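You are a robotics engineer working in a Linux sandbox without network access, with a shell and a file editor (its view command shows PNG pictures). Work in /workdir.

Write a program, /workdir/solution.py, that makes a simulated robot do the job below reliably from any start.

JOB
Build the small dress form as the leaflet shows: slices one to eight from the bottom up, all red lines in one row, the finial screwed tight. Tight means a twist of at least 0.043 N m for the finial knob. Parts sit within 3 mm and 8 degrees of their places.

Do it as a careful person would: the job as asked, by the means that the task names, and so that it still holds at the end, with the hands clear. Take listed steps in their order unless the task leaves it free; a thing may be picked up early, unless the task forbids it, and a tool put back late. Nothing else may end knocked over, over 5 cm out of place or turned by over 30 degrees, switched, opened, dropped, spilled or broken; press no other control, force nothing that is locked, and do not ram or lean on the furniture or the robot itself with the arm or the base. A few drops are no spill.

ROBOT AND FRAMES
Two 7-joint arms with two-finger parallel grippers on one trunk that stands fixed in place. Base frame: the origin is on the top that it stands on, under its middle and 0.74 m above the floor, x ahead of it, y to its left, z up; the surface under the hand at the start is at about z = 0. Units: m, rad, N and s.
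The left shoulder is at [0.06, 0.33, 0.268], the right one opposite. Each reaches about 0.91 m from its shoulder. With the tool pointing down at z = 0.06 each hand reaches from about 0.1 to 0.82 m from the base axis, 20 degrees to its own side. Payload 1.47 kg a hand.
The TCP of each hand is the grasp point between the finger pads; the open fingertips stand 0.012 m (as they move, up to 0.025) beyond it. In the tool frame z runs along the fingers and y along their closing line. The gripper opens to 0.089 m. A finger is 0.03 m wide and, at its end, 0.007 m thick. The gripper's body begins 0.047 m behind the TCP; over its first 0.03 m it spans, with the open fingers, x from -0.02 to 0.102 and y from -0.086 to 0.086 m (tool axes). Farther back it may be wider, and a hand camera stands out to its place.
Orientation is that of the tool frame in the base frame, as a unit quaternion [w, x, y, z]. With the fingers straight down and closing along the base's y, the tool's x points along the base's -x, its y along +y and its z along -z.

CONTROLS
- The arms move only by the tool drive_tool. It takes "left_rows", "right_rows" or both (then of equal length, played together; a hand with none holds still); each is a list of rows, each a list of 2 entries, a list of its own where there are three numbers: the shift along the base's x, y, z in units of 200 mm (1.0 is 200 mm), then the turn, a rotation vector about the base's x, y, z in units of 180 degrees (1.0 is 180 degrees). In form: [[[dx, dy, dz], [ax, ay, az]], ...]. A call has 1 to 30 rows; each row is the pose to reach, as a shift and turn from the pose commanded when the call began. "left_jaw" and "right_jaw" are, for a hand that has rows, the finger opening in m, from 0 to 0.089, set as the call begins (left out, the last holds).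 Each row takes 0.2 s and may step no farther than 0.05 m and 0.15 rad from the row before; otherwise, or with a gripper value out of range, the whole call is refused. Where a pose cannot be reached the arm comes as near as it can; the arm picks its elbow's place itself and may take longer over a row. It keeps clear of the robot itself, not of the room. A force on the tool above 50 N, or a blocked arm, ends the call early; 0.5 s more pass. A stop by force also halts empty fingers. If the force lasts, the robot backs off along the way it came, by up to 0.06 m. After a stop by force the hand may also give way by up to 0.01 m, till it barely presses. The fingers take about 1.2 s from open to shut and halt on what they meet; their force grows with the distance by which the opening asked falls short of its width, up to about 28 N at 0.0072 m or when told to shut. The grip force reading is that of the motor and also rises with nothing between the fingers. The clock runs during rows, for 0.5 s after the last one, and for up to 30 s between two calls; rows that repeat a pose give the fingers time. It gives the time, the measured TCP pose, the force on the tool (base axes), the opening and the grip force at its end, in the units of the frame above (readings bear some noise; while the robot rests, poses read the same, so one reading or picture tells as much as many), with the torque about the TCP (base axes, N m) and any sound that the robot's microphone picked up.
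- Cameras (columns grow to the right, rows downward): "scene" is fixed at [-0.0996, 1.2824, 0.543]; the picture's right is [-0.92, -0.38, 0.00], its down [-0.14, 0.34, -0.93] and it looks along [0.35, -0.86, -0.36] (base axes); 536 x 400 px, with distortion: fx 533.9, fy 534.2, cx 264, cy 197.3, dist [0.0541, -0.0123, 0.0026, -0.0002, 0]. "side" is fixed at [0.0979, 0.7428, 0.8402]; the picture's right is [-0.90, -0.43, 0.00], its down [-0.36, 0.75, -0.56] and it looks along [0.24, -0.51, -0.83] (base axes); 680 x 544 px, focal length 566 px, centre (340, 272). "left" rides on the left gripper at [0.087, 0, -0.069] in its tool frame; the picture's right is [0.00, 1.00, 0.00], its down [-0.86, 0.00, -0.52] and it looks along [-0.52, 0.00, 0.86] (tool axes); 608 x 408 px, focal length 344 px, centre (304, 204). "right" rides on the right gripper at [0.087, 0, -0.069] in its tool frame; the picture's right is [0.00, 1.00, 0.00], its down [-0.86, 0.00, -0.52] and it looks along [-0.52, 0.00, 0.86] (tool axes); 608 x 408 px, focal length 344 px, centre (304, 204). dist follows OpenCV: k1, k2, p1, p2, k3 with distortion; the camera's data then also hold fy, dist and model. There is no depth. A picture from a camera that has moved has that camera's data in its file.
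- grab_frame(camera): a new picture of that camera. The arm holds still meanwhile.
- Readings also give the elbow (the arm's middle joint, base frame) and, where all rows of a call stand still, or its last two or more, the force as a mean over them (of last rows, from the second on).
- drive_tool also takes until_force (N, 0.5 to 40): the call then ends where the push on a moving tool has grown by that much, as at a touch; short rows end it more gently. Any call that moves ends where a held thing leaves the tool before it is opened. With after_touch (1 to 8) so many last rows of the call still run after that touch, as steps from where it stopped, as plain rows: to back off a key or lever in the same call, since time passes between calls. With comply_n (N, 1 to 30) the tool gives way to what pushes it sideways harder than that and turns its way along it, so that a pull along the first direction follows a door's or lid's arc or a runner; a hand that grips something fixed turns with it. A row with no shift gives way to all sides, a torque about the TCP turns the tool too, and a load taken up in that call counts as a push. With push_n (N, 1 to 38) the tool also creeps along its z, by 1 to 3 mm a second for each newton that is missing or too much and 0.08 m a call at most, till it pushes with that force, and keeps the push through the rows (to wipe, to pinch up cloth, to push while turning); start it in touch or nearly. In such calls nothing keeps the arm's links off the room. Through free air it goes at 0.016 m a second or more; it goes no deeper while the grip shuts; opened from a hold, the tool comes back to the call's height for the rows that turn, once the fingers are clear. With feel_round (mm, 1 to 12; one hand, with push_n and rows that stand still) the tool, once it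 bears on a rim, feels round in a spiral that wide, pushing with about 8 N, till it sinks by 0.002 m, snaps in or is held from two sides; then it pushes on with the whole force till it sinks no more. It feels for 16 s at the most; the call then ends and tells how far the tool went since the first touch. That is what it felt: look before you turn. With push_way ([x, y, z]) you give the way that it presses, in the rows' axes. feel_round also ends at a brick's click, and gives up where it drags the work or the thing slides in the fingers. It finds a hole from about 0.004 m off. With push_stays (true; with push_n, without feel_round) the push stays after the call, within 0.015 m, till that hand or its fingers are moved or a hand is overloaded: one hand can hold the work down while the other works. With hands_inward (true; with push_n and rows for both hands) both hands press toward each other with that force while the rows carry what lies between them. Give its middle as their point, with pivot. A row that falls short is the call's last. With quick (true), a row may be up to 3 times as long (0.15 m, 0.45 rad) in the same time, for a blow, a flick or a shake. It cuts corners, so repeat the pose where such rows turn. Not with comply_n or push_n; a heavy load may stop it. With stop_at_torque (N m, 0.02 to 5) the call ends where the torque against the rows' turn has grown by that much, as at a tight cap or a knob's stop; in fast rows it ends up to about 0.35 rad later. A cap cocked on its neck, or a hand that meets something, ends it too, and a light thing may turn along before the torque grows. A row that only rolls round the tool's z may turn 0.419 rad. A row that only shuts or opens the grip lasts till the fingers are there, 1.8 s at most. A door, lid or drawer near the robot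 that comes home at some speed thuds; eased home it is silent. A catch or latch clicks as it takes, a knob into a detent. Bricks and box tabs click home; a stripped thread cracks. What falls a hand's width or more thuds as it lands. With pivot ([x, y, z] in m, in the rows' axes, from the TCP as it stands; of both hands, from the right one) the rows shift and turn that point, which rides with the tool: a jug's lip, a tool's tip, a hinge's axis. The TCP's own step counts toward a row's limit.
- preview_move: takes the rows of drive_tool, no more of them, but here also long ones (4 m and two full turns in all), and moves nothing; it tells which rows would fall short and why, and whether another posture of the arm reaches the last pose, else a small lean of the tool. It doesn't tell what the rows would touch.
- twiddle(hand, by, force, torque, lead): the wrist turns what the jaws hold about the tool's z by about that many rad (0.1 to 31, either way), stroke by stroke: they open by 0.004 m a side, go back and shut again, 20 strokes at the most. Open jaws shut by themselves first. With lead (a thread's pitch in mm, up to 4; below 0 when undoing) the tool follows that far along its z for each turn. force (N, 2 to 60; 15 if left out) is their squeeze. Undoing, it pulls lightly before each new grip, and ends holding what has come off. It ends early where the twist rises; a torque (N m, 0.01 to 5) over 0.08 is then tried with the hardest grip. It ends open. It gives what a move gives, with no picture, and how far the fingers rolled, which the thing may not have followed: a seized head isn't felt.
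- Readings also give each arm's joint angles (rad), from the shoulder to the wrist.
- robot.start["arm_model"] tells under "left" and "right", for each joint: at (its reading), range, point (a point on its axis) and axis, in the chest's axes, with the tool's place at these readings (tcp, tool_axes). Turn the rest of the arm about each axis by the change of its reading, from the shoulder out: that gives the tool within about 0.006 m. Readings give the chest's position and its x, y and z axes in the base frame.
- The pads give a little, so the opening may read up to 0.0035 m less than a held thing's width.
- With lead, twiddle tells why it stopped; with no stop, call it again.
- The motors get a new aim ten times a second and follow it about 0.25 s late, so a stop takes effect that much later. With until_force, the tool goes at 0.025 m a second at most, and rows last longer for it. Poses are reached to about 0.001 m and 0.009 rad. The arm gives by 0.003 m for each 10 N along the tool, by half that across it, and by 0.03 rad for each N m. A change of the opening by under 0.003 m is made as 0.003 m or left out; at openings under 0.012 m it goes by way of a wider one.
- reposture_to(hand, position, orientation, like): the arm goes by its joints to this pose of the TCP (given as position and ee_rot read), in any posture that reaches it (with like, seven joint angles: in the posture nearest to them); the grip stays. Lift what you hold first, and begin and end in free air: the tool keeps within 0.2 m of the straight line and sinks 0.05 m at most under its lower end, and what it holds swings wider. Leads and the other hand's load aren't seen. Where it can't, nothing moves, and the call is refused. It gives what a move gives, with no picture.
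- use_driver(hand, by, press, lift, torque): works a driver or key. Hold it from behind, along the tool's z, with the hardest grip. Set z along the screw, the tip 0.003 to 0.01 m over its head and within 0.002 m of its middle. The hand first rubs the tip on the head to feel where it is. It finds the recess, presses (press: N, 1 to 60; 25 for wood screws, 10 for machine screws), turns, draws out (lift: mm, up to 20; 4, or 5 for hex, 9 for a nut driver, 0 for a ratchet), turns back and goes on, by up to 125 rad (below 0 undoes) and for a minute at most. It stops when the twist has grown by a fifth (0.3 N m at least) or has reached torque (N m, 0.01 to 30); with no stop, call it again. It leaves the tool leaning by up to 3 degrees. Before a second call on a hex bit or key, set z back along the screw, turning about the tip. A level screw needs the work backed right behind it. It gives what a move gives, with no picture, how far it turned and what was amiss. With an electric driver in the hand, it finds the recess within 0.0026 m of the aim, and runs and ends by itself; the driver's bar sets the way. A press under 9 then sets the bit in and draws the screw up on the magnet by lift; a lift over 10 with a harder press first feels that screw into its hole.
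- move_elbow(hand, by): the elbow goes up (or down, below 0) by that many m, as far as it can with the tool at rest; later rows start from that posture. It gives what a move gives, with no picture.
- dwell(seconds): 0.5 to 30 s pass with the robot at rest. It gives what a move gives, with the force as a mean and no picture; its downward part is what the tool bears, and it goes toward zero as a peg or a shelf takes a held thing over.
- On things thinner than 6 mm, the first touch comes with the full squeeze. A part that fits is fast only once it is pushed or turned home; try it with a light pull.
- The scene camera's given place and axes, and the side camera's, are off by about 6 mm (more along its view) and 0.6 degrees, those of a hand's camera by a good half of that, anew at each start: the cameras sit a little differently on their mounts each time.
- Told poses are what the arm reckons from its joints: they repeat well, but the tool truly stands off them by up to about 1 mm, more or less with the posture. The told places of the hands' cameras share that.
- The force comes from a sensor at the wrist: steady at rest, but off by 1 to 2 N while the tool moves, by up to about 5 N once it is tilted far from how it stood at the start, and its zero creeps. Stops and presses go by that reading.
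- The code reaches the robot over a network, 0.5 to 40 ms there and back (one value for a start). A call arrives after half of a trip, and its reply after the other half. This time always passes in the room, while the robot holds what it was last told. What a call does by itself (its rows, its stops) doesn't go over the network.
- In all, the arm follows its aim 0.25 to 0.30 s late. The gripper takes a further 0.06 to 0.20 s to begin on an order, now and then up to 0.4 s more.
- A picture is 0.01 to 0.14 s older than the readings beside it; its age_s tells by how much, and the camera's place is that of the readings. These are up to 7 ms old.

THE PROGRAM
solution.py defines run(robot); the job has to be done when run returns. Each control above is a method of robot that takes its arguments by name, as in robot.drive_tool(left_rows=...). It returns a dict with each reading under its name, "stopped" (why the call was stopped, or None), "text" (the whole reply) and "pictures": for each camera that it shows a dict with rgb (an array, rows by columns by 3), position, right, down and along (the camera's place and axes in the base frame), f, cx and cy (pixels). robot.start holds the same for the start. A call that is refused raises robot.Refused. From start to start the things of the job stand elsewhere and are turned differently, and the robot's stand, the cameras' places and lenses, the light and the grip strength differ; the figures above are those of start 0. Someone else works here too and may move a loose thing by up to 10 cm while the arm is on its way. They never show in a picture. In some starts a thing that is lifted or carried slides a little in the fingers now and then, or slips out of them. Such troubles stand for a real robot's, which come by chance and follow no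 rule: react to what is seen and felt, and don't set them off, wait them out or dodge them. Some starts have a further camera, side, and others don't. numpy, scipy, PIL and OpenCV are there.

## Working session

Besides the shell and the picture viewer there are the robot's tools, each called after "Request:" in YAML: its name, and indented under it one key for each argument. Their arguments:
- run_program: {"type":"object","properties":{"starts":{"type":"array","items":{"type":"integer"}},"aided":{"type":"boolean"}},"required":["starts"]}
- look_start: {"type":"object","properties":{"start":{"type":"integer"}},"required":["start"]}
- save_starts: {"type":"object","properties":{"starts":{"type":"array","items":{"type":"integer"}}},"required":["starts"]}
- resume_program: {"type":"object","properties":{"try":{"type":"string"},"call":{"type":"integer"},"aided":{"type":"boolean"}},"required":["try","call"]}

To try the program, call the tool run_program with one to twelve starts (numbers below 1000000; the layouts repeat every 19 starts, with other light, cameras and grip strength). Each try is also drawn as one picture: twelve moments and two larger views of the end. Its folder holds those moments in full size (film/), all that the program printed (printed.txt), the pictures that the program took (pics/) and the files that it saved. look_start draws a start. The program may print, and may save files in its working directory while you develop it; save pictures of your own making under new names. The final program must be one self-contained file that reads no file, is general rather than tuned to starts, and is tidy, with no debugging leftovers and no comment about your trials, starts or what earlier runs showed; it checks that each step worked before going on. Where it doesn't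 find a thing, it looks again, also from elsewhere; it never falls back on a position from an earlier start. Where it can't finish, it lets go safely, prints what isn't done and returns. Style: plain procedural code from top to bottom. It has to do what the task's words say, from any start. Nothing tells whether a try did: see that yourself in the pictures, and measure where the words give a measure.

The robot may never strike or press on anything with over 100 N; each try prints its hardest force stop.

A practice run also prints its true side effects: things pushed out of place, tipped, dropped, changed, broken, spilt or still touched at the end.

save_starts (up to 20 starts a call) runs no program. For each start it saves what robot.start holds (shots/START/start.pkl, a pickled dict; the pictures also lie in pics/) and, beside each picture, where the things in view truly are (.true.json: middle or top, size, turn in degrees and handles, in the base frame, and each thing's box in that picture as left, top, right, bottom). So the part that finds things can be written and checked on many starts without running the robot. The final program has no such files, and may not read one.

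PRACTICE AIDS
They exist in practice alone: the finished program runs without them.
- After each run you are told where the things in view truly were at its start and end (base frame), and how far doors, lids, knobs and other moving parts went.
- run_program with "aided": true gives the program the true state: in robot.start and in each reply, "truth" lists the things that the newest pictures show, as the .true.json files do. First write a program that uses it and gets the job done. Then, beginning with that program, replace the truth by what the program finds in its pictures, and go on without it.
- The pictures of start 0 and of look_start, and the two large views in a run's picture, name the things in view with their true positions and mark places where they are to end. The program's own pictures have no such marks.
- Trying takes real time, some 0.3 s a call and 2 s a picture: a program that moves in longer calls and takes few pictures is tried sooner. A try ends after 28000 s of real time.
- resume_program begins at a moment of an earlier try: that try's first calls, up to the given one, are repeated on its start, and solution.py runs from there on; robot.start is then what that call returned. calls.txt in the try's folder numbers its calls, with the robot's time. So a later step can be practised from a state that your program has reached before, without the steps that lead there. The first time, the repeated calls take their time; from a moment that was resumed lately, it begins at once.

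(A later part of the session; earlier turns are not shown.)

Request:
run_program:
  starts: [104,105,106,107,108,109,110,111,112,113,114,120]

```text
start 104: the program ran to its end; ended at 1018 s after 592 calls; force stops 0; side effects: none; picture: runs/034_start104/film.png
truly, at the start (base frame, m): dress form foot middle [0.276, 0.216, 0.015], turned -70.0 degrees; turned stem middle [0.023, 0.085, 0.018], turned 32.0 degrees; oval plate middle [0.172, 0.373, 0.016], turned -90.0 degrees; thigh slice middle [0.272, 0.037, 0.019], turned -87.0 degrees; hip slice middle [0.346, 0.455, 0.019], turned 87.0 degrees; high hip slice middle [0.355, -0.089, 0.019], turned -82.0 degrees; waist slice middle [0.256, 0.373, 0.019], turned -93.0 degrees; midriff slice middle [0.248, -0.053, 0.019], turned 4.0 degrees; bust slice middle [0.053, 0.489, 0.013], turned -168.0 degrees; chest slice middle [0.352, 0.035, 0.019], turned -89.0 degrees; shoulder slice middle [0.217, 0.497, 0.019], turned 119.0 degrees; neck block middle [0.314, 0.373, 0.018], turned -3.0 degrees; finial knob middle [0.283, -0.137, 0.017], turned 131.0 degrees; dress form leaflet middle [0.521, 0.21, 0.133], turned -90.0 degrees; slice tray middle [0.257, 0.435, 0.005], turned -90.0 degrees; stem tray middle [0.269, -0.026, 0.005], turned -91.0 degrees
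truly, at the end (base frame, m): dress form foot middle [0.276, 0.216, 0.015], turned -70.0 degrees; turned stem middle [0.276, 0.216, 0.036], turned 21.0 degrees; oval plate middle [0.277, 0.217, 0.056], turned -69.0 degrees; thigh slice middle [0.279, 0.217, 0.071], turned -69.0 degrees; hip slice middle [0.279, 0.217, 0.089], turned -69.0 degrees; high hip slice middle [0.278, 0.217, 0.107], turned -69.0 degrees; waist slice middle [0.276, 0.216, 0.124], turned -69.0 degrees; midriff slice middle [0.274, 0.215, 0.142], turned -68.0 degrees; bust slice middle [0.272, 0.215, 0.16], turned -69.0 degrees; chest slice middle [0.272, 0.215, 0.178], turned -69.0 degrees; shoulder slice middle [0.275, 0.217, 0.196], turned -70.0 degrees; neck block middle [0.276, 0.218, 0.213], turned -69.0 degrees; finial knob middle [0.276, 0.218, 0.228], turned -144.0 degrees; yellow t-shirt middle [0.241, 0.757, 0.032], its own corners (two of the hem, then the upper outer ends) [[0.237, 0.836, 0.001], [0.245, 0.764, 0.001], [0.143, 0.708, 0.001], [0.318, 0.812, 0.001]], the middle of its top edge [0.218, 0.673, 0.005], 20% lying open; slice tray middle [0.257, 0.435, 0.005], turned -90.0 degrees; stem tray middle [0.269, -0.026, 0.005], turned -91.0 degrees
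#82 t107 grasp right stem -> None
#97 t144 grasp right stem -> None
#101 t152 grasp right stem -> None
#137 t204 press_home right stem -> False
#212 t311 press_home right slice 1 -> False
#325 t451 set_on right slice 5 -> False
#385 t542 set_on left slice 6 -> False
#426 t613 hand_over right slice 6 -> (left,[0.000 0.001 0.044 y-90 t180])
The dress form is built and its finial is tight. t1018 calls 592 cpu 68 lower 24 left tool 2 travel fails 6 leant 0 staged 5

start 105: the program ran to its end; ended at 771 s after 461 calls; force stops 0; side effects: none; picture: runs/034_start105/film.png
truly, at the start (base frame, m): dress form foot middle [0.388, 0.009, 0.015], turned -155.0 degrees; turned stem middle [0.142, -0.106, 0.018], turned -132.0 degrees; oval plate middle [0.272, 0.173, 0.016], turned -90.0 degrees; thigh slice middle [0.359, -0.153, 0.019], turned -86.0 degrees; hip slice middle [0.445, 0.297, 0.019], turned -97.0 degrees; high hip slice middle [0.444, -0.277, 0.019], turned -81.0 degrees; waist slice middle [0.356, 0.173, 0.019], turned -93.0 degrees; midriff slice middle [0.267, -0.267, 0.019], turned -15.0 degrees; bust slice middle [0.12, 0.216, 0.013], turned -103.0 degrees; chest slice middle [0.438, -0.153, 0.019], turned -88.0 degrees; shoulder slice middle [0.306, 0.279, 0.019], turned -148.0 degrees; neck block middle [0.41, 0.165, 0.018], turned 20.0 degrees; finial knob middle [0.233, -0.367, 0.011], turned 163.0 degrees; stem tray middle [0.357, -0.215, 0.005], turned -90.0 degrees; dress form leaflet middle [0.618, 0.026, 0.133], turned -86.0 degrees; slice tray middle [0.357, 0.235, 0.005], turned -90.0 degrees
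truly, at the end (base frame, m): dress form foot middle [0.388, 0.009, 0.015], turned -155.0 degrees; turned stem middle [0.388, 0.009, 0.036], turned -154.0 degrees; oval plate middle [0.389, 0.008, 0.056], turned -153.0 degrees; thigh slice middle [0.39, 0.007, 0.071], turned -153.0 degrees; hip slice middle [0.389, 0.007, 0.089], turned -153.0 degrees; high hip slice middle [0.389, 0.008, 0.107], turned -153.0 degrees; waist slice middle [0.388, 0.01, 0.124], turned -153.0 degrees; midriff slice middle [0.386, 0.012, 0.142], turned -153.0 degrees; bust slice middle [0.385, 0.014, 0.16], turned -153.0 degrees; chest slice middle [0.385, 0.013, 0.178], turned -155.0 degrees; shoulder slice middle [0.386, 0.01, 0.196], turned -156.0 degrees; neck block middle [0.387, 0.009, 0.213], turned -65.0 degrees; finial knob middle [0.387, 0.009, 0.228], turned -175.0 degrees; yellow t-shirt middle [0.341, 0.557, 0.032], its own corners (two of the hem, then the upper outer ends) [[0.337, 0.636, 0.001], [0.345, 0.564, 0.001], [0.243, 0.508, 0.001], [0.418, 0.612, 0.001]], the middle of its top edge [0.318, 0.473, 0.005], 20% lying open; slice tray middle [0.357, 0.235, 0.005], turned -90.0 degrees; stem tray middle [0.357, -0.215, 0.005], turned -90.0 degrees
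The dress form is built and its finial is tight. t771 calls 461 cpu 30 lower 32 left tool 0 travel fails 0 leant 0 staged 2

start 106: the program ran to its end; ended at 752 s after 456 calls; force stops 0; side effects: none; picture: runs/034_start106/film.png
truly, at the start (base frame, m): dress form foot middle [0.33, 0.102, 0.015], turned -100.0 degrees; turned stem middle [0.255, -0.055, 0.024], turned -90.0 degrees; oval plate middle [0.272, 0.273, 0.016], turned -90.0 degrees; thigh slice middle [0.34, -0.081, 0.019], turned -104.0 degrees; hip slice middle [0.445, 0.397, 0.019], turned -97.0 degrees; high hip slice middle [0.429, -0.179, 0.019], turned -81.0 degrees; waist slice middle [0.356, 0.273, 0.019], turned -93.0 degrees; midriff slice middle [0.338, -0.179, 0.019], turned -84.0 degrees; bust slice middle [0.183, 0.39, 0.013], turned -20.0 degrees; chest slice middle [0.423, -0.055, 0.019], turned -88.0 degrees; shoulder slice middle [0.356, 0.397, 0.019], turned -82.0 degrees; neck block middle [0.43, 0.279, 0.018], turned 66.0 degrees; finial knob middle [0.23, -0.165, 0.017], turned -117.0 degrees; dress form leaflet middle [0.618, 0.129, 0.133], turned -92.0 degrees; slice tray middle [0.357, 0.335, 0.005], turned -90.0 degrees; stem tray middle [0.341, -0.117, 0.005], turned -90.0 degrees
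truly, at the end (base frame, m): dress form foot middle [0.33, 0.102, 0.015], turned -100.0 degrees; turned stem middle [0.331, 0.102, 0.036], turned -99.0 degrees; oval plate middle [0.331, 0.102, 0.056], turned -99.0 degrees; thigh slice middle [0.333, 0.102, 0.071], turned -99.0 degrees; hip slice middle [0.333, 0.102, 0.089], turned -99.0 degrees; high hip slice middle [0.332, 0.102, 0.107], turned -99.0 degrees; waist slice middle [0.33, 0.102, 0.124], turned -99.0 degrees; midriff slice middle [0.328, 0.102, 0.142], turned -99.0 degrees; bust slice middle [0.326, 0.102, 0.16], turned -99.0 degrees; chest slice middle [0.326, 0.102, 0.178], turned -99.0 degrees; shoulder slice middle [0.33, 0.102, 0.196], turned -101.0 degrees; neck block middle [0.331, 0.102, 0.213], turned -10.0 degrees; finial knob middle [0.331, 0.102, 0.228], turned -64.0 degrees; yellow t-shirt middle [0.341, 0.657, 0.032], its own corners (two of the hem, then the upper outer ends) [[0.337, 0.736, 0.001], [0.345, 0.664, 0.001], [0.243, 0.608, 0.001], [0.418, 0.712, 0.001]], the middle of its top edge [0.318, 0.573, 0.005], 20% lying open; slice tray middle [0.357, 0.335, 0.005], turned -90.0 degrees; stem tray middle [0.341, -0.117, 0.005], turned -90.0 degrees
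#118 t144 grasp right slice 1 -> None
#141 t182 press_home right slice 1 -> False
The dress form is built and its finial is tight. t752 calls 456 cpu 31 lower 28 left tool 0 travel fails 0 leant 0 staged 1

start 107: the program ran to its end; ended at 758 s after 426 calls; force stops 0; side effects: none; picture: runs/034_start107/film.png
truly, at the start (base frame, m): dress form foot middle [0.351, 0.104, 0.015], turned -163.0 degrees; turned stem middle [0.138, -0.04, 0.018], turned -145.0 degrees; oval plate middle [0.272, 0.273, 0.016], turned -90.0 degrees; thigh slice middle [0.282, -0.101, 0.019], turned -74.0 degrees; hip slice middle [0.445, 0.397, 0.019], turned -97.0 degrees; high hip slice middle [0.444, -0.177, 0.019], turned -81.0 degrees; waist slice middle [0.361, 0.249, 0.019], turned -25.0 degrees; midriff slice middle [0.354, -0.209, 0.019], turned -152.0 degrees; bust slice middle [0.266, 0.398, 0.019], turned -99.0 degrees; chest slice middle [0.438, -0.053, 0.019], turned -88.0 degrees; shoulder slice middle [0.356, 0.397, 0.019], turned -82.0 degrees; neck block middle [0.442, 0.307, 0.018], turned -44.0 degrees; finial knob middle [0.436, -0.264, 0.011], turned 54.0 degrees; stem tray middle [0.357, -0.115, 0.005], turned -90.0 degrees; dress form leaflet middle [0.616, 0.085, 0.133], turned -87.0 degrees; slice tray middle [0.357, 0.335, 0.005], turned -90.0 degrees
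truly, at the end (base frame, m): dress form foot middle [0.351, 0.104, 0.015], turned -163.0 degrees; turned stem middle [0.351, 0.104, 0.036], turned 108.0 degrees; oval plate middle [0.352, 0.104, 0.056], turned -161.0 degrees; thigh slice middle [0.352, 0.103, 0.071], turned -161.0 degrees; hip slice middle [0.351, 0.103, 0.089], turned -161.0 degrees; high hip slice middle [0.351, 0.104, 0.107], turned -161.0 degrees; waist slice middle [0.35, 0.106, 0.124], turned -161.0 degrees; midriff slice middle [0.349, 0.109, 0.142], turned -161.0 degrees; bust slice middle [0.349, 0.111, 0.16], turned -161.0 degrees; chest slice middle [0.348, 0.11, 0.178], turned -163.0 degrees; shoulder slice middle [0.349, 0.106, 0.196], turned -165.0 degrees; neck block middle [0.349, 0.106, 0.213], turned -73.0 degrees; finial knob middle [0.349, 0.106, 0.228], turned 71.0 degrees; yellow t-shirt middle [0.341, 0.657, 0.032], its own corners (two of the hem, then the upper outer ends) [[0.337, 0.736, 0.001], [0.345, 0.664, 0.001], [0.243, 0.608, 0.001], [0.418, 0.712, 0.001]], the middle of its top edge [0.318, 0.573, 0.005], 20% lying open; slice tray middle [0.357, 0.335, 0.005], turned -90.0 degrees; stem tray middle [0.357, -0.115, 0.005], turned -90.0 degrees
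#81 t108 set_on right stem -> False
The dress form is built and its finial is tight. t758 calls 426 cpu 44 lower 16 left tool 1 travel fails 1 leant 0 staged 1

start 108: the program ran to its end; ended at 697 s after 406 calls; force stops 0; side effects: none; picture: runs/034_start108/film.png
truly, at the start (base frame, m): dress form foot middle [0.351, 0.014, 0.015], turned -15.0 degrees; turned stem middle [0.145, -0.104, 0.018], turned 161.0 degrees; oval plate middle [0.266, 0.173, 0.016], turned -88.0 degrees; thigh slice middle [0.376, -0.184, 0.019], turned -91.0 degrees; hip slice middle [0.436, 0.301, 0.019], turned -95.0 degrees; high hip slice middle [0.449, -0.283, 0.019], turned 161.0 degrees; waist slice middle [0.37, 0.166, 0.019], turned 170.0 degrees; midriff slice middle [0.343, -0.279, 0.019], turned 115.0 degrees; bust slice middle [0.184, 0.286, 0.013], turned 74.0 degrees; chest slice middle [0.455, -0.192, 0.019], turned -93.0 degrees; shoulder slice middle [0.347, 0.299, 0.019], turned -80.0 degrees; neck block middle [0.437, 0.178, 0.018], turned -89.0 degrees; finial knob middle [0.278, -0.232, 0.017], turned 123.0 degrees; dress form leaflet middle [0.626, 0.009, 0.133], turned -90.0 degrees; slice tray middle [0.35, 0.237, 0.005], turned -89.0 degrees; stem tray middle [0.368, -0.246, 0.005], turned -95.0 degrees
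truly, at the end (base frame, m): dress form foot middle [0.351, 0.014, 0.015], turned -15.0 degrees; turned stem middle [0.351, 0.014, 0.036], turned 165.0 degrees; oval plate middle [0.352, 0.015, 0.056], turned -15.0 degrees; thigh slice middle [0.352, 0.016, 0.071], turned -16.0 degrees; hip slice middle [0.353, 0.016, 0.089], turned -16.0 degrees; high hip slice middle [0.352, 0.016, 0.107], turned -16.0 degrees; waist slice middle [0.352, 0.013, 0.124], turned -15.0 degrees; midriff slice middle [0.351, 0.011, 0.142], turned -15.0 degrees; bust slice middle [0.351, 0.008, 0.16], turned -15.0 degrees; chest slice middle [0.351, 0.008, 0.178], turned -15.0 degrees; shoulder slice middle [0.352, 0.012, 0.196], turned -17.0 degrees; neck block middle [0.353, 0.013, 0.213], turned -103.0 degrees; finial knob middle [0.353, 0.013, 0.228], turned 167.0 degrees; yellow t-shirt middle [0.341, 0.557, 0.032], its own corners (two of the hem, then the upper outer ends) [[0.337, 0.636, 0.001], [0.345, 0.564, 0.001], [0.243, 0.508, 0.001], [0.418, 0.612, 0.001]], the middle of its top edge [0.318, 0.473, 0.005], 20% lying open; stem tray middle [0.368, -0.246, 0.005], turned -95.0 degrees; slice tray middle [0.35, 0.237, 0.005], turned -89.0 degrees
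#265 t340 press_home left slice 6 -> False
The dress form is built and its finial is tight. t697 calls 406 cpu 23 lower 14 left tool 0 travel fails 0 leant 0 staged 1

start 109: the program ran to its end; ended at 780 s after 454 calls; force stops 0; side effects: none; picture: runs/034_start109/film.png
truly, at the start (base frame, m): dress form foot middle [0.254, 0.015, 0.015], turned 24.0 degrees; turned stem middle [0.054, -0.158, 0.018], turned -131.0 degrees; oval plate middle [0.172, 0.173, 0.016], turned -90.0 degrees; thigh slice middle [0.277, -0.164, 0.019], turned -89.0 degrees; hip slice middle [0.345, 0.297, 0.019], turned -97.0 degrees; high hip slice middle [0.357, -0.292, 0.019], turned -84.0 degrees; waist slice middle [0.242, 0.148, 0.019], turned -90.0 degrees; midriff slice middle [0.267, -0.288, 0.019], turned -87.0 degrees; bust slice middle [0.068, 0.197, 0.013], turned 18.0 degrees; chest slice middle [0.357, -0.168, 0.019], turned -91.0 degrees; shoulder slice middle [0.2, 0.29, 0.019], turned -142.0 degrees; neck block middle [0.315, 0.182, 0.018], turned 114.0 degrees; finial knob middle [0.168, -0.203, 0.017], turned -51.0 degrees; dress form leaflet middle [0.529, -0.001, 0.133], turned -89.0 degrees; slice tray middle [0.257, 0.235, 0.005], turned -90.0 degrees; stem tray middle [0.273, -0.226, 0.005], turned -93.0 degrees
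truly, at the end (base frame, m): dress form foot middle [0.254, 0.015, 0.015], turned 24.0 degrees; turned stem middle [0.254, 0.015, 0.036], turned -157.0 degrees; oval plate middle [0.254, 0.016, 0.056], turned 24.0 degrees; thigh slice middle [0.253, 0.017, 0.071], turned 24.0 degrees; hip slice middle [0.253, 0.017, 0.089], turned 24.0 degrees; high hip slice middle [0.253, 0.016, 0.107], turned 24.0 degrees; waist slice middle [0.254, 0.014, 0.124], turned 24.0 degrees; midriff slice middle [0.256, 0.012, 0.142], turned 24.0 degrees; bust slice middle [0.257, 0.01, 0.16], turned 24.0 degrees; chest slice middle [0.257, 0.011, 0.178], turned 23.0 degrees; shoulder slice middle [0.256, 0.014, 0.196], turned 22.0 degrees; neck block middle [0.256, 0.015, 0.213], turned 23.0 degrees; finial knob middle [0.256, 0.015, 0.228], turned -56.0 degrees; yellow t-shirt middle [0.241, 0.557, 0.032], its own corners (two of the hem, then the upper outer ends) [[0.237, 0.636, 0.001], [0.245, 0.564, 0.001], [0.143, 0.508, 0.001], [0.318, 0.612, 0.001]], the middle of its top edge [0.218, 0.473, 0.005], 20% lying open; stem tray middle [0.273, -0.226, 0.005], turned -93.0 degrees; slice tray middle [0.257, 0.235, 0.005], turned -90.0 degrees
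The dress form is built and its finial is tight. t780 calls 454 cpu 22 lower 27 left tool 0 travel fails 0 leant 0 staged 3

start 110: the program ran to its end; ended at 784 s after 467 calls; force stops 0; side effects: none; picture: runs/034_start110/film.png
truly, at the start (base frame, m): dress form foot middle [0.345, 0.114, 0.015], turned 8.0 degrees; turned stem middle [0.271, -0.053, 0.024], turned -90.0 degrees; oval plate middle [0.272, 0.273, 0.016], turned -90.0 degrees; thigh slice middle [0.359, -0.053, 0.019], turned -86.0 degrees; hip slice middle [0.445, 0.397, 0.019], turned -97.0 degrees; high hip slice middle [0.338, -0.145, 0.019], turned -15.0 degrees; waist slice middle [0.353, 0.248, 0.019], turned 176.0 degrees; midriff slice middle [0.248, -0.268, 0.013], turned 174.0 degrees; bust slice middle [0.285, 0.428, 0.019], turned 178.0 degrees; chest slice middle [0.458, -0.141, 0.019], turned 96.0 degrees; shoulder slice middle [0.144, 0.44, 0.013], turned -126.0 degrees; neck block middle [0.414, 0.282, 0.018], turned 89.0 degrees; finial knob middle [0.314, -0.269, 0.011], turned -121.0 degrees; dress form leaflet middle [0.625, 0.07, 0.133], turned -89.0 degrees; slice tray middle [0.357, 0.335, 0.005], turned -90.0 degrees; stem tray middle [0.357, -0.115, 0.005], turned -90.0 degrees
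truly, at the end (base frame, m): dress form foot middle [0.345, 0.114, 0.015], turned 8.0 degrees; turned stem middle [0.345, 0.114, 0.036], turned -81.0 degrees; oval plate middle [0.345, 0.115, 0.056], turned 9.0 degrees; thigh slice middle [0.345, 0.116, 0.071], turned 9.0 degrees; hip slice middle [0.346, 0.116, 0.089], turned 8.0 degrees; high hip slice middle [0.346, 0.115, 0.107], turned 8.0 degrees; waist slice middle [0.346, 0.114, 0.124], turned 8.0 degrees; midriff slice middle [0.346, 0.112, 0.142], turned 8.0 degrees; bust slice middle [0.347, 0.11, 0.16], turned 8.0 degrees; chest slice middle [0.346, 0.11, 0.178], turned 6.0 degrees; shoulder slice middle [0.345, 0.114, 0.196], turned 5.0 degrees; neck block middle [0.345, 0.115, 0.213], turned 6.0 degrees; finial knob middle [0.345, 0.115, 0.228], turned -145.0 degrees; yellow t-shirt middle [0.341, 0.657, 0.032], its own corners (two of the hem, then the upper outer ends) [[0.337, 0.736, 0.001], [0.345, 0.664, 0.001], [0.243, 0.608, 0.001], [0.418, 0.712, 0.001]], the middle of its top edge [0.318, 0.573, 0.005], 20% lying open; stem tray middle [0.357, -0.115, 0.005], turned -90.0 degrees; slice tray middle [0.357, 0.335, 0.005], turned -90.0 degrees
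#104 t129 grasp left plate -> None
The dress form is built and its finial is tight. t784 calls 467 cpu 33 lower 27 left tool 0 travel fails 0 leant 0 staged 2

start 111: the program ran to its end; ended at 810 s after 451 calls; force stops 0; side effects: none; picture: runs/034_start111/film.png
truly, at the start (base frame, m): dress form foot middle [0.316, 0.217, 0.015], turned -69.0 degrees; turned stem middle [0.127, 0.042, 0.018], turned 119.0 degrees; oval plate middle [0.272, 0.373, 0.016], turned -90.0 degrees; thigh slice middle [0.359, 0.047, 0.019], turned -86.0 degrees; hip slice middle [0.445, 0.497, 0.019], turned -97.0 degrees; high hip slice middle [0.265, -0.068, 0.019], turned -40.0 degrees; waist slice middle [0.356, 0.373, 0.019], turned -93.0 degrees; midriff slice middle [0.354, -0.077, 0.019], turned -84.0 degrees; bust slice middle [0.146, 0.455, 0.013], turned 78.0 degrees; chest slice middle [0.45, -0.012, 0.019], turned 119.0 degrees; shoulder slice middle [0.356, 0.497, 0.019], turned -82.0 degrees; neck block middle [0.443, 0.373, 0.018], turned -90.0 degrees; finial knob middle [0.326, -0.159, 0.011], turned -170.0 degrees; yellow t-shirt middle [0.341, 0.757, 0.032], its own corners (two of the hem, then the upper outer ends) [[0.337, 0.836, 0.001], [0.345, 0.764, 0.001], [0.243, 0.708, 0.001], [0.418, 0.812, 0.001]], the middle of its top edge [0.318, 0.673, 0.005], 20% lying open; stem tray middle [0.357, -0.015, 0.005], turned -90.0 degrees; dress form leaflet middle [0.617, 0.224, 0.133], turned -91.0 degrees
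truly, at the end (base frame, m): dress form foot middle [0.317, 0.217, 0.015], turned -69.0 degrees; turned stem middle [0.317, 0.217, 0.036], turned 111.0 degrees; oval plate middle [0.318, 0.217, 0.056], turned -69.0 degrees; thigh slice middle [0.318, 0.218, 0.071], turned -69.0 degrees; hip slice middle [0.318, 0.218, 0.089], turned -69.0 degrees; high hip slice middle [0.318, 0.218, 0.107], turned -69.0 degrees; waist slice middle [0.316, 0.217, 0.124], turned -69.0 degrees; midriff slice middle [0.314, 0.216, 0.142], turned -69.0 degrees; bust slice middle [0.312, 0.215, 0.16], turned -69.0 degrees; chest slice middle [0.312, 0.215, 0.178], turned -69.0 degrees; shoulder slice middle [0.316, 0.217, 0.196], turned -71.0 degrees; neck block middle [0.316, 0.217, 0.213], turned -159.0 degrees; finial knob middle [0.316, 0.217, 0.228], turned -177.0 degrees; yellow t-shirt middle [0.341, 0.757, 0.032], its own corners (two of the hem, then the upper outer ends) [[0.337, 0.836, 0.001], [0.345, 0.764, 0.001], [0.243, 0.708, 0.001], [0.418, 0.812, 0.001]], the middle of its top edge [0.318, 0.673, 0.005], 20% lying open; slice tray middle [0.357, 0.435, 0.005], turned -90.0 degrees; stem tray middle [0.357, -0.015, 0.005], turned -90.0 degrees
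#106 t140 grasp left plate -> None
The dress form is built and its finial is tight. t810 calls 451 cpu 31 lower 26 left tool 0 travel fails 0 leant 0 staged 1

start 112: the program ran to its end; ended at 792 s after 450 calls; force stops 0; side effects: none; picture: runs/034_start112/film.png
truly, at the start (base frame, m): dress form foot middle [0.333, 0.169, 0.015], turned 106.0 degrees; turned stem middle [0.201, -0.003, 0.024], turned -89.0 degrees; oval plate middle [0.222, 0.323, 0.016], turned -90.0 degrees; thigh slice middle [0.284, -0.01, 0.019], turned 2.0 degrees; hip slice middle [0.395, 0.447, 0.019], turned -97.0 degrees; high hip slice middle [0.339, -0.15, 0.019], turned 104.0 degrees; waist slice middle [0.31, 0.295, 0.019], turned -108.0 degrees; midriff slice middle [0.208, -0.149, 0.019], turned 59.0 degrees; bust slice middle [0.106, 0.464, 0.013], turned -31.0 degrees; chest slice middle [0.368, -0.002, 0.019], turned -87.0 degrees; shoulder slice middle [0.307, 0.463, 0.019], turned -87.0 degrees; neck block middle [0.399, 0.341, 0.018], turned 7.0 degrees; finial knob middle [0.2, -0.066, 0.017], turned 149.0 degrees; dress form leaflet middle [0.566, 0.169, 0.133], turned -90.0 degrees; slice tray middle [0.307, 0.385, 0.005], turned -90.0 degrees; stem tray middle [0.288, -0.065, 0.005], turned -89.0 degrees
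truly, at the end (base frame, m): dress form foot middle [0.334, 0.169, 0.015], turned 106.0 degrees; turned stem middle [0.334, 0.168, 0.036], turned -73.0 degrees; oval plate middle [0.333, 0.168, 0.056], turned 107.0 degrees; thigh slice middle [0.332, 0.167, 0.071], turned 107.0 degrees; hip slice middle [0.332, 0.167, 0.089], turned 107.0 degrees; high hip slice middle [0.332, 0.167, 0.107], turned 107.0 degrees; waist slice middle [0.333, 0.168, 0.124], turned 107.0 degrees; midriff slice middle [0.336, 0.169, 0.142], turned 107.0 degrees; bust slice middle [0.338, 0.17, 0.16], turned 106.0 degrees; chest slice middle [0.338, 0.17, 0.178], turned 106.0 degrees; shoulder slice middle [0.334, 0.169, 0.196], turned 105.0 degrees; neck block middle [0.334, 0.169, 0.213], turned -74.0 degrees; finial knob middle [0.334, 0.169, 0.228], turned 109.0 degrees; slice tray middle [0.307, 0.385, 0.005], turned -90.0 degrees; stem tray middle [0.288, -0.065, 0.005], turned -89.0 degrees
#187 t238 press_home right slice 3 -> False
The dress form is built and its finial is tight. t792 calls 450 cpu 21 lower 30 left tool 0 travel fails 0 leant 0 staged 2

start 113: the program ran to its end; ended at 1246 s after 816 calls; force stops 0; side effects: none; picture: runs/034_start113/film.png
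truly, at the start (base frame, m): dress form foot middle [0.363, -0.001, 0.015], turned -178.0 degrees; turned stem middle [0.198, -0.158, 0.018], turned 79.0 degrees; oval plate middle [0.272, 0.173, 0.016], turned -90.0 degrees; thigh slice middle [0.371, -0.163, 0.019], turned -82.0 degrees; hip slice middle [0.445, 0.297, 0.019], turned -97.0 degrees; high hip slice middle [0.465, -0.281, 0.019], turned -77.0 degrees; waist slice middle [0.356, 0.173, 0.019], turned -93.0 degrees; midriff slice middle [0.374, -0.288, 0.019], turned -80.0 degrees; bust slice middle [0.154, 0.229, 0.013], turned 8.0 degrees; chest slice middle [0.45, -0.158, 0.019], turned -84.0 degrees; shoulder slice middle [0.356, 0.297, 0.019], turned -82.0 degrees; neck block middle [0.438, 0.143, 0.018], turned -178.0 degrees; finial knob middle [0.296, -0.34, 0.017], turned 19.0 degrees; dress form leaflet middle [0.632, 0.035, 0.133], turned -91.0 degrees; slice tray middle [0.357, 0.235, 0.005], turned -90.0 degrees; stem tray middle [0.373, -0.225, 0.005], turned -86.0 degrees
truly, at the end (base frame, m): dress form foot middle [0.363, -0.001, 0.015], turned -178.0 degrees; turned stem middle [0.363, -0.001, 0.036], turned 93.0 degrees; oval plate middle [0.363, -0.002, 0.056], turned -177.0 degrees; thigh slice middle [0.364, -0.004, 0.071], turned -177.0 degrees; hip slice middle [0.364, -0.003, 0.089], turned -177.0 degrees; high hip slice middle [0.364, -0.002, 0.107], turned -177.0 degrees; waist slice middle [0.363, 0.0, 0.124], turned -177.0 degrees; midriff slice middle [0.363, 0.002, 0.142], turned -177.0 degrees; bust slice middle [0.363, 0.004, 0.16], turned -177.0 degrees; chest slice middle [0.363, 0.003, 0.178], turned -177.0 degrees; shoulder slice middle [0.363, -0.001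, 0.196], turned -177.0 degrees; neck block middle [0.519, 0.061, 0.011], turned -146.0 degrees; finial knob middle [0.296, -0.34, 0.017], turned 19.0 degrees; yellow t-shirt middle [0.341, 0.557, 0.032], its own corners (two of the hem, then the upper outer ends) [[0.337, 0.636, 0.001], [0.345, 0.564, 0.001], [0.243, 0.508, 0.001], [0.418, 0.612, 0.001]], the middle of its top edge [0.318, 0.473, 0.005], 20% lying open; slice tray middle [0.357, 0.235, 0.005], turned -90.0 degrees; stem tray middle [0.373, -0.225, 0.005], turned -86.0 degrees
#299 t375 set_on left slice 8 -> False
#810 t1238 find_part neck block -> False
#810 t1238 add_part neck block -> False
Not done: these parts are not on the form: neck block, finial t1246 calls 812 cpu 260 lower 12 left tool 2 travel fails 2 leant 0 staged 2

start 114: the program ran to its end; ended at 731 s after 433 calls; force stops 0; side effects: none; picture: runs/034_start114/film.png
truly, at the start (base frame, m): dress form foot middle [0.338, 0.162, 0.015], turned 110.0 degrees; turned stem middle [0.237, 0.002, 0.024], turned -93.0 degrees; oval plate middle [0.222, 0.323, 0.016], turned -90.0 degrees; thigh slice middle [0.325, -0.001, 0.019], turned -89.0 degrees; hip slice middle [0.395, 0.447, 0.019], turned -97.0 degrees; high hip slice middle [0.405, -0.129, 0.019], turned -84.0 degrees; waist slice middle [0.32, 0.321, 0.019], turned 41.0 degrees; midriff slice middle [0.301, -0.222, 0.013], turned 136.0 degrees; bust slice middle [0.216, 0.448, 0.019], turned -99.0 degrees; chest slice middle [0.404, -0.005, 0.019], turned -91.0 degrees; shoulder slice middle [0.079, 0.458, 0.013], turned -35.0 degrees; neck block middle [0.327, 0.462, 0.018], turned -56.0 degrees; finial knob middle [0.216, -0.173,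 0.017], turned -119.0 degrees; dress form leaflet middle [0.581, 0.117, 0.133], turned -89.0 degrees; stem tray middle [0.32, -0.063, 0.005], turned -93.0 degrees; slice tray middle [0.307, 0.385, 0.005], turned -90.0 degrees
truly, at the end (base frame, m): dress form foot middle [0.338, 0.162, 0.015], turned 110.0 degrees; turned stem middle [0.338, 0.162, 0.036], turned -68.0 degrees; oval plate middle [0.337, 0.161, 0.056], turned 112.0 degrees; thigh slice middle [0.336, 0.161, 0.071], turned 111.0 degrees; hip slice middle [0.336, 0.161, 0.089], turned 111.0 degrees; high hip slice middle [0.337, 0.161, 0.107], turned 111.0 degrees; waist slice middle [0.338, 0.162, 0.124], turned 111.0 degrees; midriff slice middle [0.341, 0.163, 0.142], turned 110.0 degrees; bust slice middle [0.343, 0.164, 0.16], turned 110.0 degrees; chest slice middle [0.343, 0.164, 0.178], turned 110.0 degrees; shoulder slice middle [0.339, 0.162, 0.196], turned 108.0 degrees; neck block middle [0.339, 0.162, 0.213], turned -70.0 degrees; finial knob middle [0.339, 0.162, 0.228], turned -67.0 degrees; yellow t-shirt middle [0.291, 0.707, 0.032], its own corners (two of the hem, then the upper outer ends) [[0.287, 0.786, 0.001], [0.295, 0.714, 0.001], [0.193, 0.658, 0.001], [0.368, 0.762, 0.001]], the middle of its top edge [0.268, 0.623, 0.005], 20% lying open; stem tray middle [0.32, -0.063, 0.005], turned -93.0 degrees; slice tray middle [0.307, 0.385, 0.005], turned -90.0 degrees
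The dress form is built and its finial is tight. t731 calls 433 cpu 24 lower 16 left tool 0 travel fails 0 leant 0 staged 3

start 120: the program ran to its end; ended at 738 s after 440 calls; force stops 0; side effects: none; picture: runs/034_start120/film.png
truly, at the start (base frame, m): dress form foot middle [0.227, 0.156, 0.015], turned 47.0 degrees; turned stem middle [0.221, -0.003, 0.024], turned -90.0 degrees; oval plate middle [0.222, 0.323, 0.016], turned -90.0 degrees; thigh slice middle [0.309, -0.003, 0.019], turned -86.0 degrees; hip slice middle [0.395, 0.447, 0.019], turned -97.0 degrees; high hip slice middle [0.392, -0.142, 0.019], turned 31.0 degrees; waist slice middle [0.305, 0.311, 0.019], turned 124.0 degrees; midriff slice middle [0.287, -0.147, 0.019], turned 63.0 degrees; bust slice middle [0.095, 0.442, 0.013], turned 151.0 degrees; chest slice middle [0.392, -0.021, 0.019], turned -76.0 degrees; shoulder slice middle [0.306, 0.447, 0.019], turned -82.0 degrees; neck block middle [0.415, 0.353, 0.018], turned 163.0 degrees; finial knob middle [0.416, -0.219, 0.011], turned 180.0 degrees; dress form leaflet middle [0.571, 0.134, 0.133], turned -87.0 degrees; stem tray middle [0.307, -0.065, 0.005], turned -90.0 degrees; slice tray middle [0.307, 0.385, 0.005], turned -90.0 degrees
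truly, at the end (base frame, m): dress form foot middle [0.227, 0.156, 0.015], turned 47.0 degrees; turned stem middle [0.227, 0.156, 0.036], turned -42.0 degrees; oval plate middle [0.226, 0.157, 0.056], turned 48.0 degrees; thigh slice middle [0.225, 0.158, 0.071], turned 48.0 degrees; hip slice middle [0.225, 0.158, 0.089], turned 48.0 degrees; high hip slice middle [0.225, 0.158, 0.107], turned 47.0 degrees; waist slice middle [0.227, 0.157, 0.124], turned 47.0 degrees; midriff slice middle [0.228, 0.155, 0.142], turned 47.0 degrees; bust slice middle [0.229, 0.154, 0.16], turned 47.0 degrees; chest slice middle [0.229, 0.153, 0.178], turned 47.0 degrees; shoulder slice middle [0.226, 0.156, 0.196], turned 45.0 degrees; neck block middle [0.226, 0.157, 0.213], turned 47.0 degrees; finial knob middle [0.226, 0.157, 0.228], turned -163.0 degrees; yellow t-shirt middle [0.291, 0.707, 0.032], its own corners (two of the hem, then the upper outer ends) [[0.287, 0.786, 0.001], [0.295, 0.714, 0.001], [0.193, 0.658, 0.001], [0.368, 0.762, 0.001]], the middle of its top edge [0.268, 0.623, 0.005], 20% lying open; slice tray middle [0.307, 0.385, 0.005], turned -90.0 degrees; stem tray middle [0.307, -0.065, 0.005], turned -90.0 degrees
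The dress form is built and its finial is tight. t738 calls 440 cpu 23 lower 23 left tool 0 travel fails 0 leant 0 staged 2
```

```bash
cd /workdir; sed -n '/#29[0-9] t/,$p' runs/034_start113/full.txt | grep -v "travel .* -> True\|park .* -> True" | cut -c1-220 | head -120
```

```text
#290 t363 plan_grip slice 8 -> (left,([0.000 0.000 0.044 y-90 t180],0.0080,.),True)
#290 t363 make_room slice 8 -> False
   measure slice 8 [ 0.2 -2.2  1.1 -0.1 -0.1 -0. ] edge 0.70 truth 
   measure slice 8 [-0.2  0.4  0.4  0.1  0.1  0. ] edge 0.67 truth 
#297 t371 grasp left slice 8 -> [-0.001 -0.001 0.044 y-90 t180]
   ! 299 t375 reposture_to heard: thud|stopped (left hand): the held thing left the tool; the commanded pose is now the measured one
#299 t375 travel left -> False
#299 t375 set_on left slice 8 -> False
#312 t392 close_views  -> ()
#312 t392 examine slice 8 -> True
#312 t392 find_part slice 8 -> True
#313 t401 plan_grip slice 8 -> (left,([-0.000 -0.013 0.046 y-90 t128],0.0080,.),False)
#313 t401 make_room slice 8 -> False
#315 t403 free_spots left slice 8 -> ..
   measure slice 8 [-0.4 -0.2  0.2  0.1  0.2  0.1] edge 0.71 truth 
   measure slice 8 [ 0.1  0.1  0.2 -0.1  0.2  0. ] edge 0.71 truth 
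#322 t412 grasp left slice 8 -> [-0.028 -0.000 0.039 y-90 t128]
   ! refused reposture_to it found no way there; nothing moved
   ! 328 t427 drive_tool stopped in row 13 (left hand): the force on the tool changed by as much as was asked
#328 t427 lower left -> 0.0063
#330 t430 put_down left slice 8 -> [0.400 0.212 0.003 y-65 t0]
#331 t430 plan_grip slice 8 -> (left,([0.000 0.000 0.044 y-90 t180],0.0080,.),True)
#331 t430 make_room slice 8 -> False
   measure slice 8 [-0.1  0.3  2.7 -0.4  0.  -0. ] edge 0.71 truth 
   measure slice 8 [ 0.   0.5  0.5  0.3 -0.   0. ] edge 0.66 truth 
#339 t439 grasp left slice 8 -> [0.000 0.000 0.044 y-90 t180]
   in hand slice 8 [ 0.2 -0.2  0.2  0.7 -0.  -0. ] edge 0.72 truth 
   measure slice 7 [ 0.8  0.2 -0.8 -0.  -0.  -0.6] edge 0.59 truth 
#343 t445 aim_on_top slice 8 -> [0.363 -0.002 0.184 y-178 t0]
   in hand slice 8 [-0.1  0.1  0.1  0.1 -0.2  0.1] edge 0.78 truth 
#347 t451 lower left -> -0.0007
#347 t451 press_home left slice 8 -> True
   in hand slice 8 [ 0.2  0.4  0.2  0.4 -0.  -0.6] edge 0.59 truth 
#350 t453 square_up left slice 8 -> None
#350 t453 set_on left slice 8 -> True
   measure slice 8 [ 0.2  0.3 -0.6 -0.  -0.   0.1] edge 0.63 truth 
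#353 t455 is_seated slice 8 -> True
#353 t455 add_part slice 8 -> True
slice 8 is on
#353 t455 plan_grip neck block -> (left,([0.000 -0.000 0.030 y120 t180],0.0256,.),True)
#353 t455 make_room neck block -> False
   measure neck block [-0.2 -0.7  1.1 -0.1  0.  -0. ] edge 0.62 truth 
   measure neck block [-0.4  0.4 -1.3 -0.3  0.2  0. ] edge 0.65 truth 
#361 t466 grasp left neck block -> [-0.000 -0.000 0.030 y120 t180]
   ! 362 t468 drive_tool stopped in row 5 (left hand): the held thing left the tool; the commanded pose is now the measured one
#375 t486 close_views  -> ()
#375 t486 examine neck block -> False
#386 t499 close_views  -> ()
#386 t499 examine neck block -> False
#389 t512 close_views  -> ()
#389 t512 examine neck block -> False
#397 t520 close_views  -> ()
#397 t520 examine neck block -> False
#418 t560 close_views  -> ()
#418 t560 examine neck block -> False
#429 t581 close_views  -> ()
#429 t581 examine neck block -> False
#436 t591 close_views  -> ()
#436 t591 examine neck block -> False
#447 t611 close_views  -> ()
#447 t611 examine neck block -> False
   ! refused reposture_to it found no way there; nothing moved
   ! refused reposture_to it found no way there; nothing moved
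   ! refused reposture_to it found no way there; nothing moved
#453 t623 travel right -> False
#461 t632 close_views  -> ()
#461 t632 examine neck block -> False
#477 t655 close_views  -> ()
#477 t655 examine neck block -> False
#485 t676 close_views  -> ()
#485 t676 examine neck block -> False
#494 t689 close_views  -> ()
#494 t689 examine neck block -> False
#507 t707 close_views  -> ()
#507 t707 examine neck block -> False
#519 t726 close_views  -> ()
#519 t726 examine neck block -> False
#526 t734 close_views  -> ()
#526 t734 examine neck block -> False
#534 t746 close_views  -> ()
#534 t746 examine neck block -> False
#541 t760 close_views  -> ()
#541 t760 examine neck block -> False
#549 t775 close_views  -> ()
#549 t775 examine neck block -> False
#556 t785 close_views  -> ()
#556 t785 examine neck block -> False
#563 t794 close_views  -> ()
#563 t794 examine neck block -> False
#578 t824 close_views  -> ()
#578 t824 examine neck block -> False
#604 t868 close_views  -> ()
#604 t868 examine neck block -> False
#615 t887 close_views  -> ()
#615 t887 examine neck block -> False
#633 t924 close_views  -> ()
#633 t924 examine neck block -> False
#642 t934 close_views  -> ()
#642 t934 examine neck block -> False
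#649 t941 close_views  -> ()
#649 t941 examine neck block -> False
#657 t962 close_views  -> ()
#657 t962 examine neck block -> False
#675 t988 close_views  -> ()
#675 t988 examine neck block -> False
#687 t1006 close_views  -> ()
#687 t1006 examine neck block -> False
#699 t1027 close_views  -> ()
#699 t1027 examine neck block -> False
#710 t1047 close_views  -> ()
#710 t1047 examine neck block -> False
#721 t1070 close_views  -> ()
#721 t1070 examine neck block -> False
#728 t1088 close_views  -> ()
#728 t1088 examine neck block -> False
#750 t1128 close_views  -> ()
#750 t1128 examine neck block -> False
#761 t1142 close_views  -> ()
#761 t1142 examine neck block -> False
#772 t1168 close_views  -> ()
```

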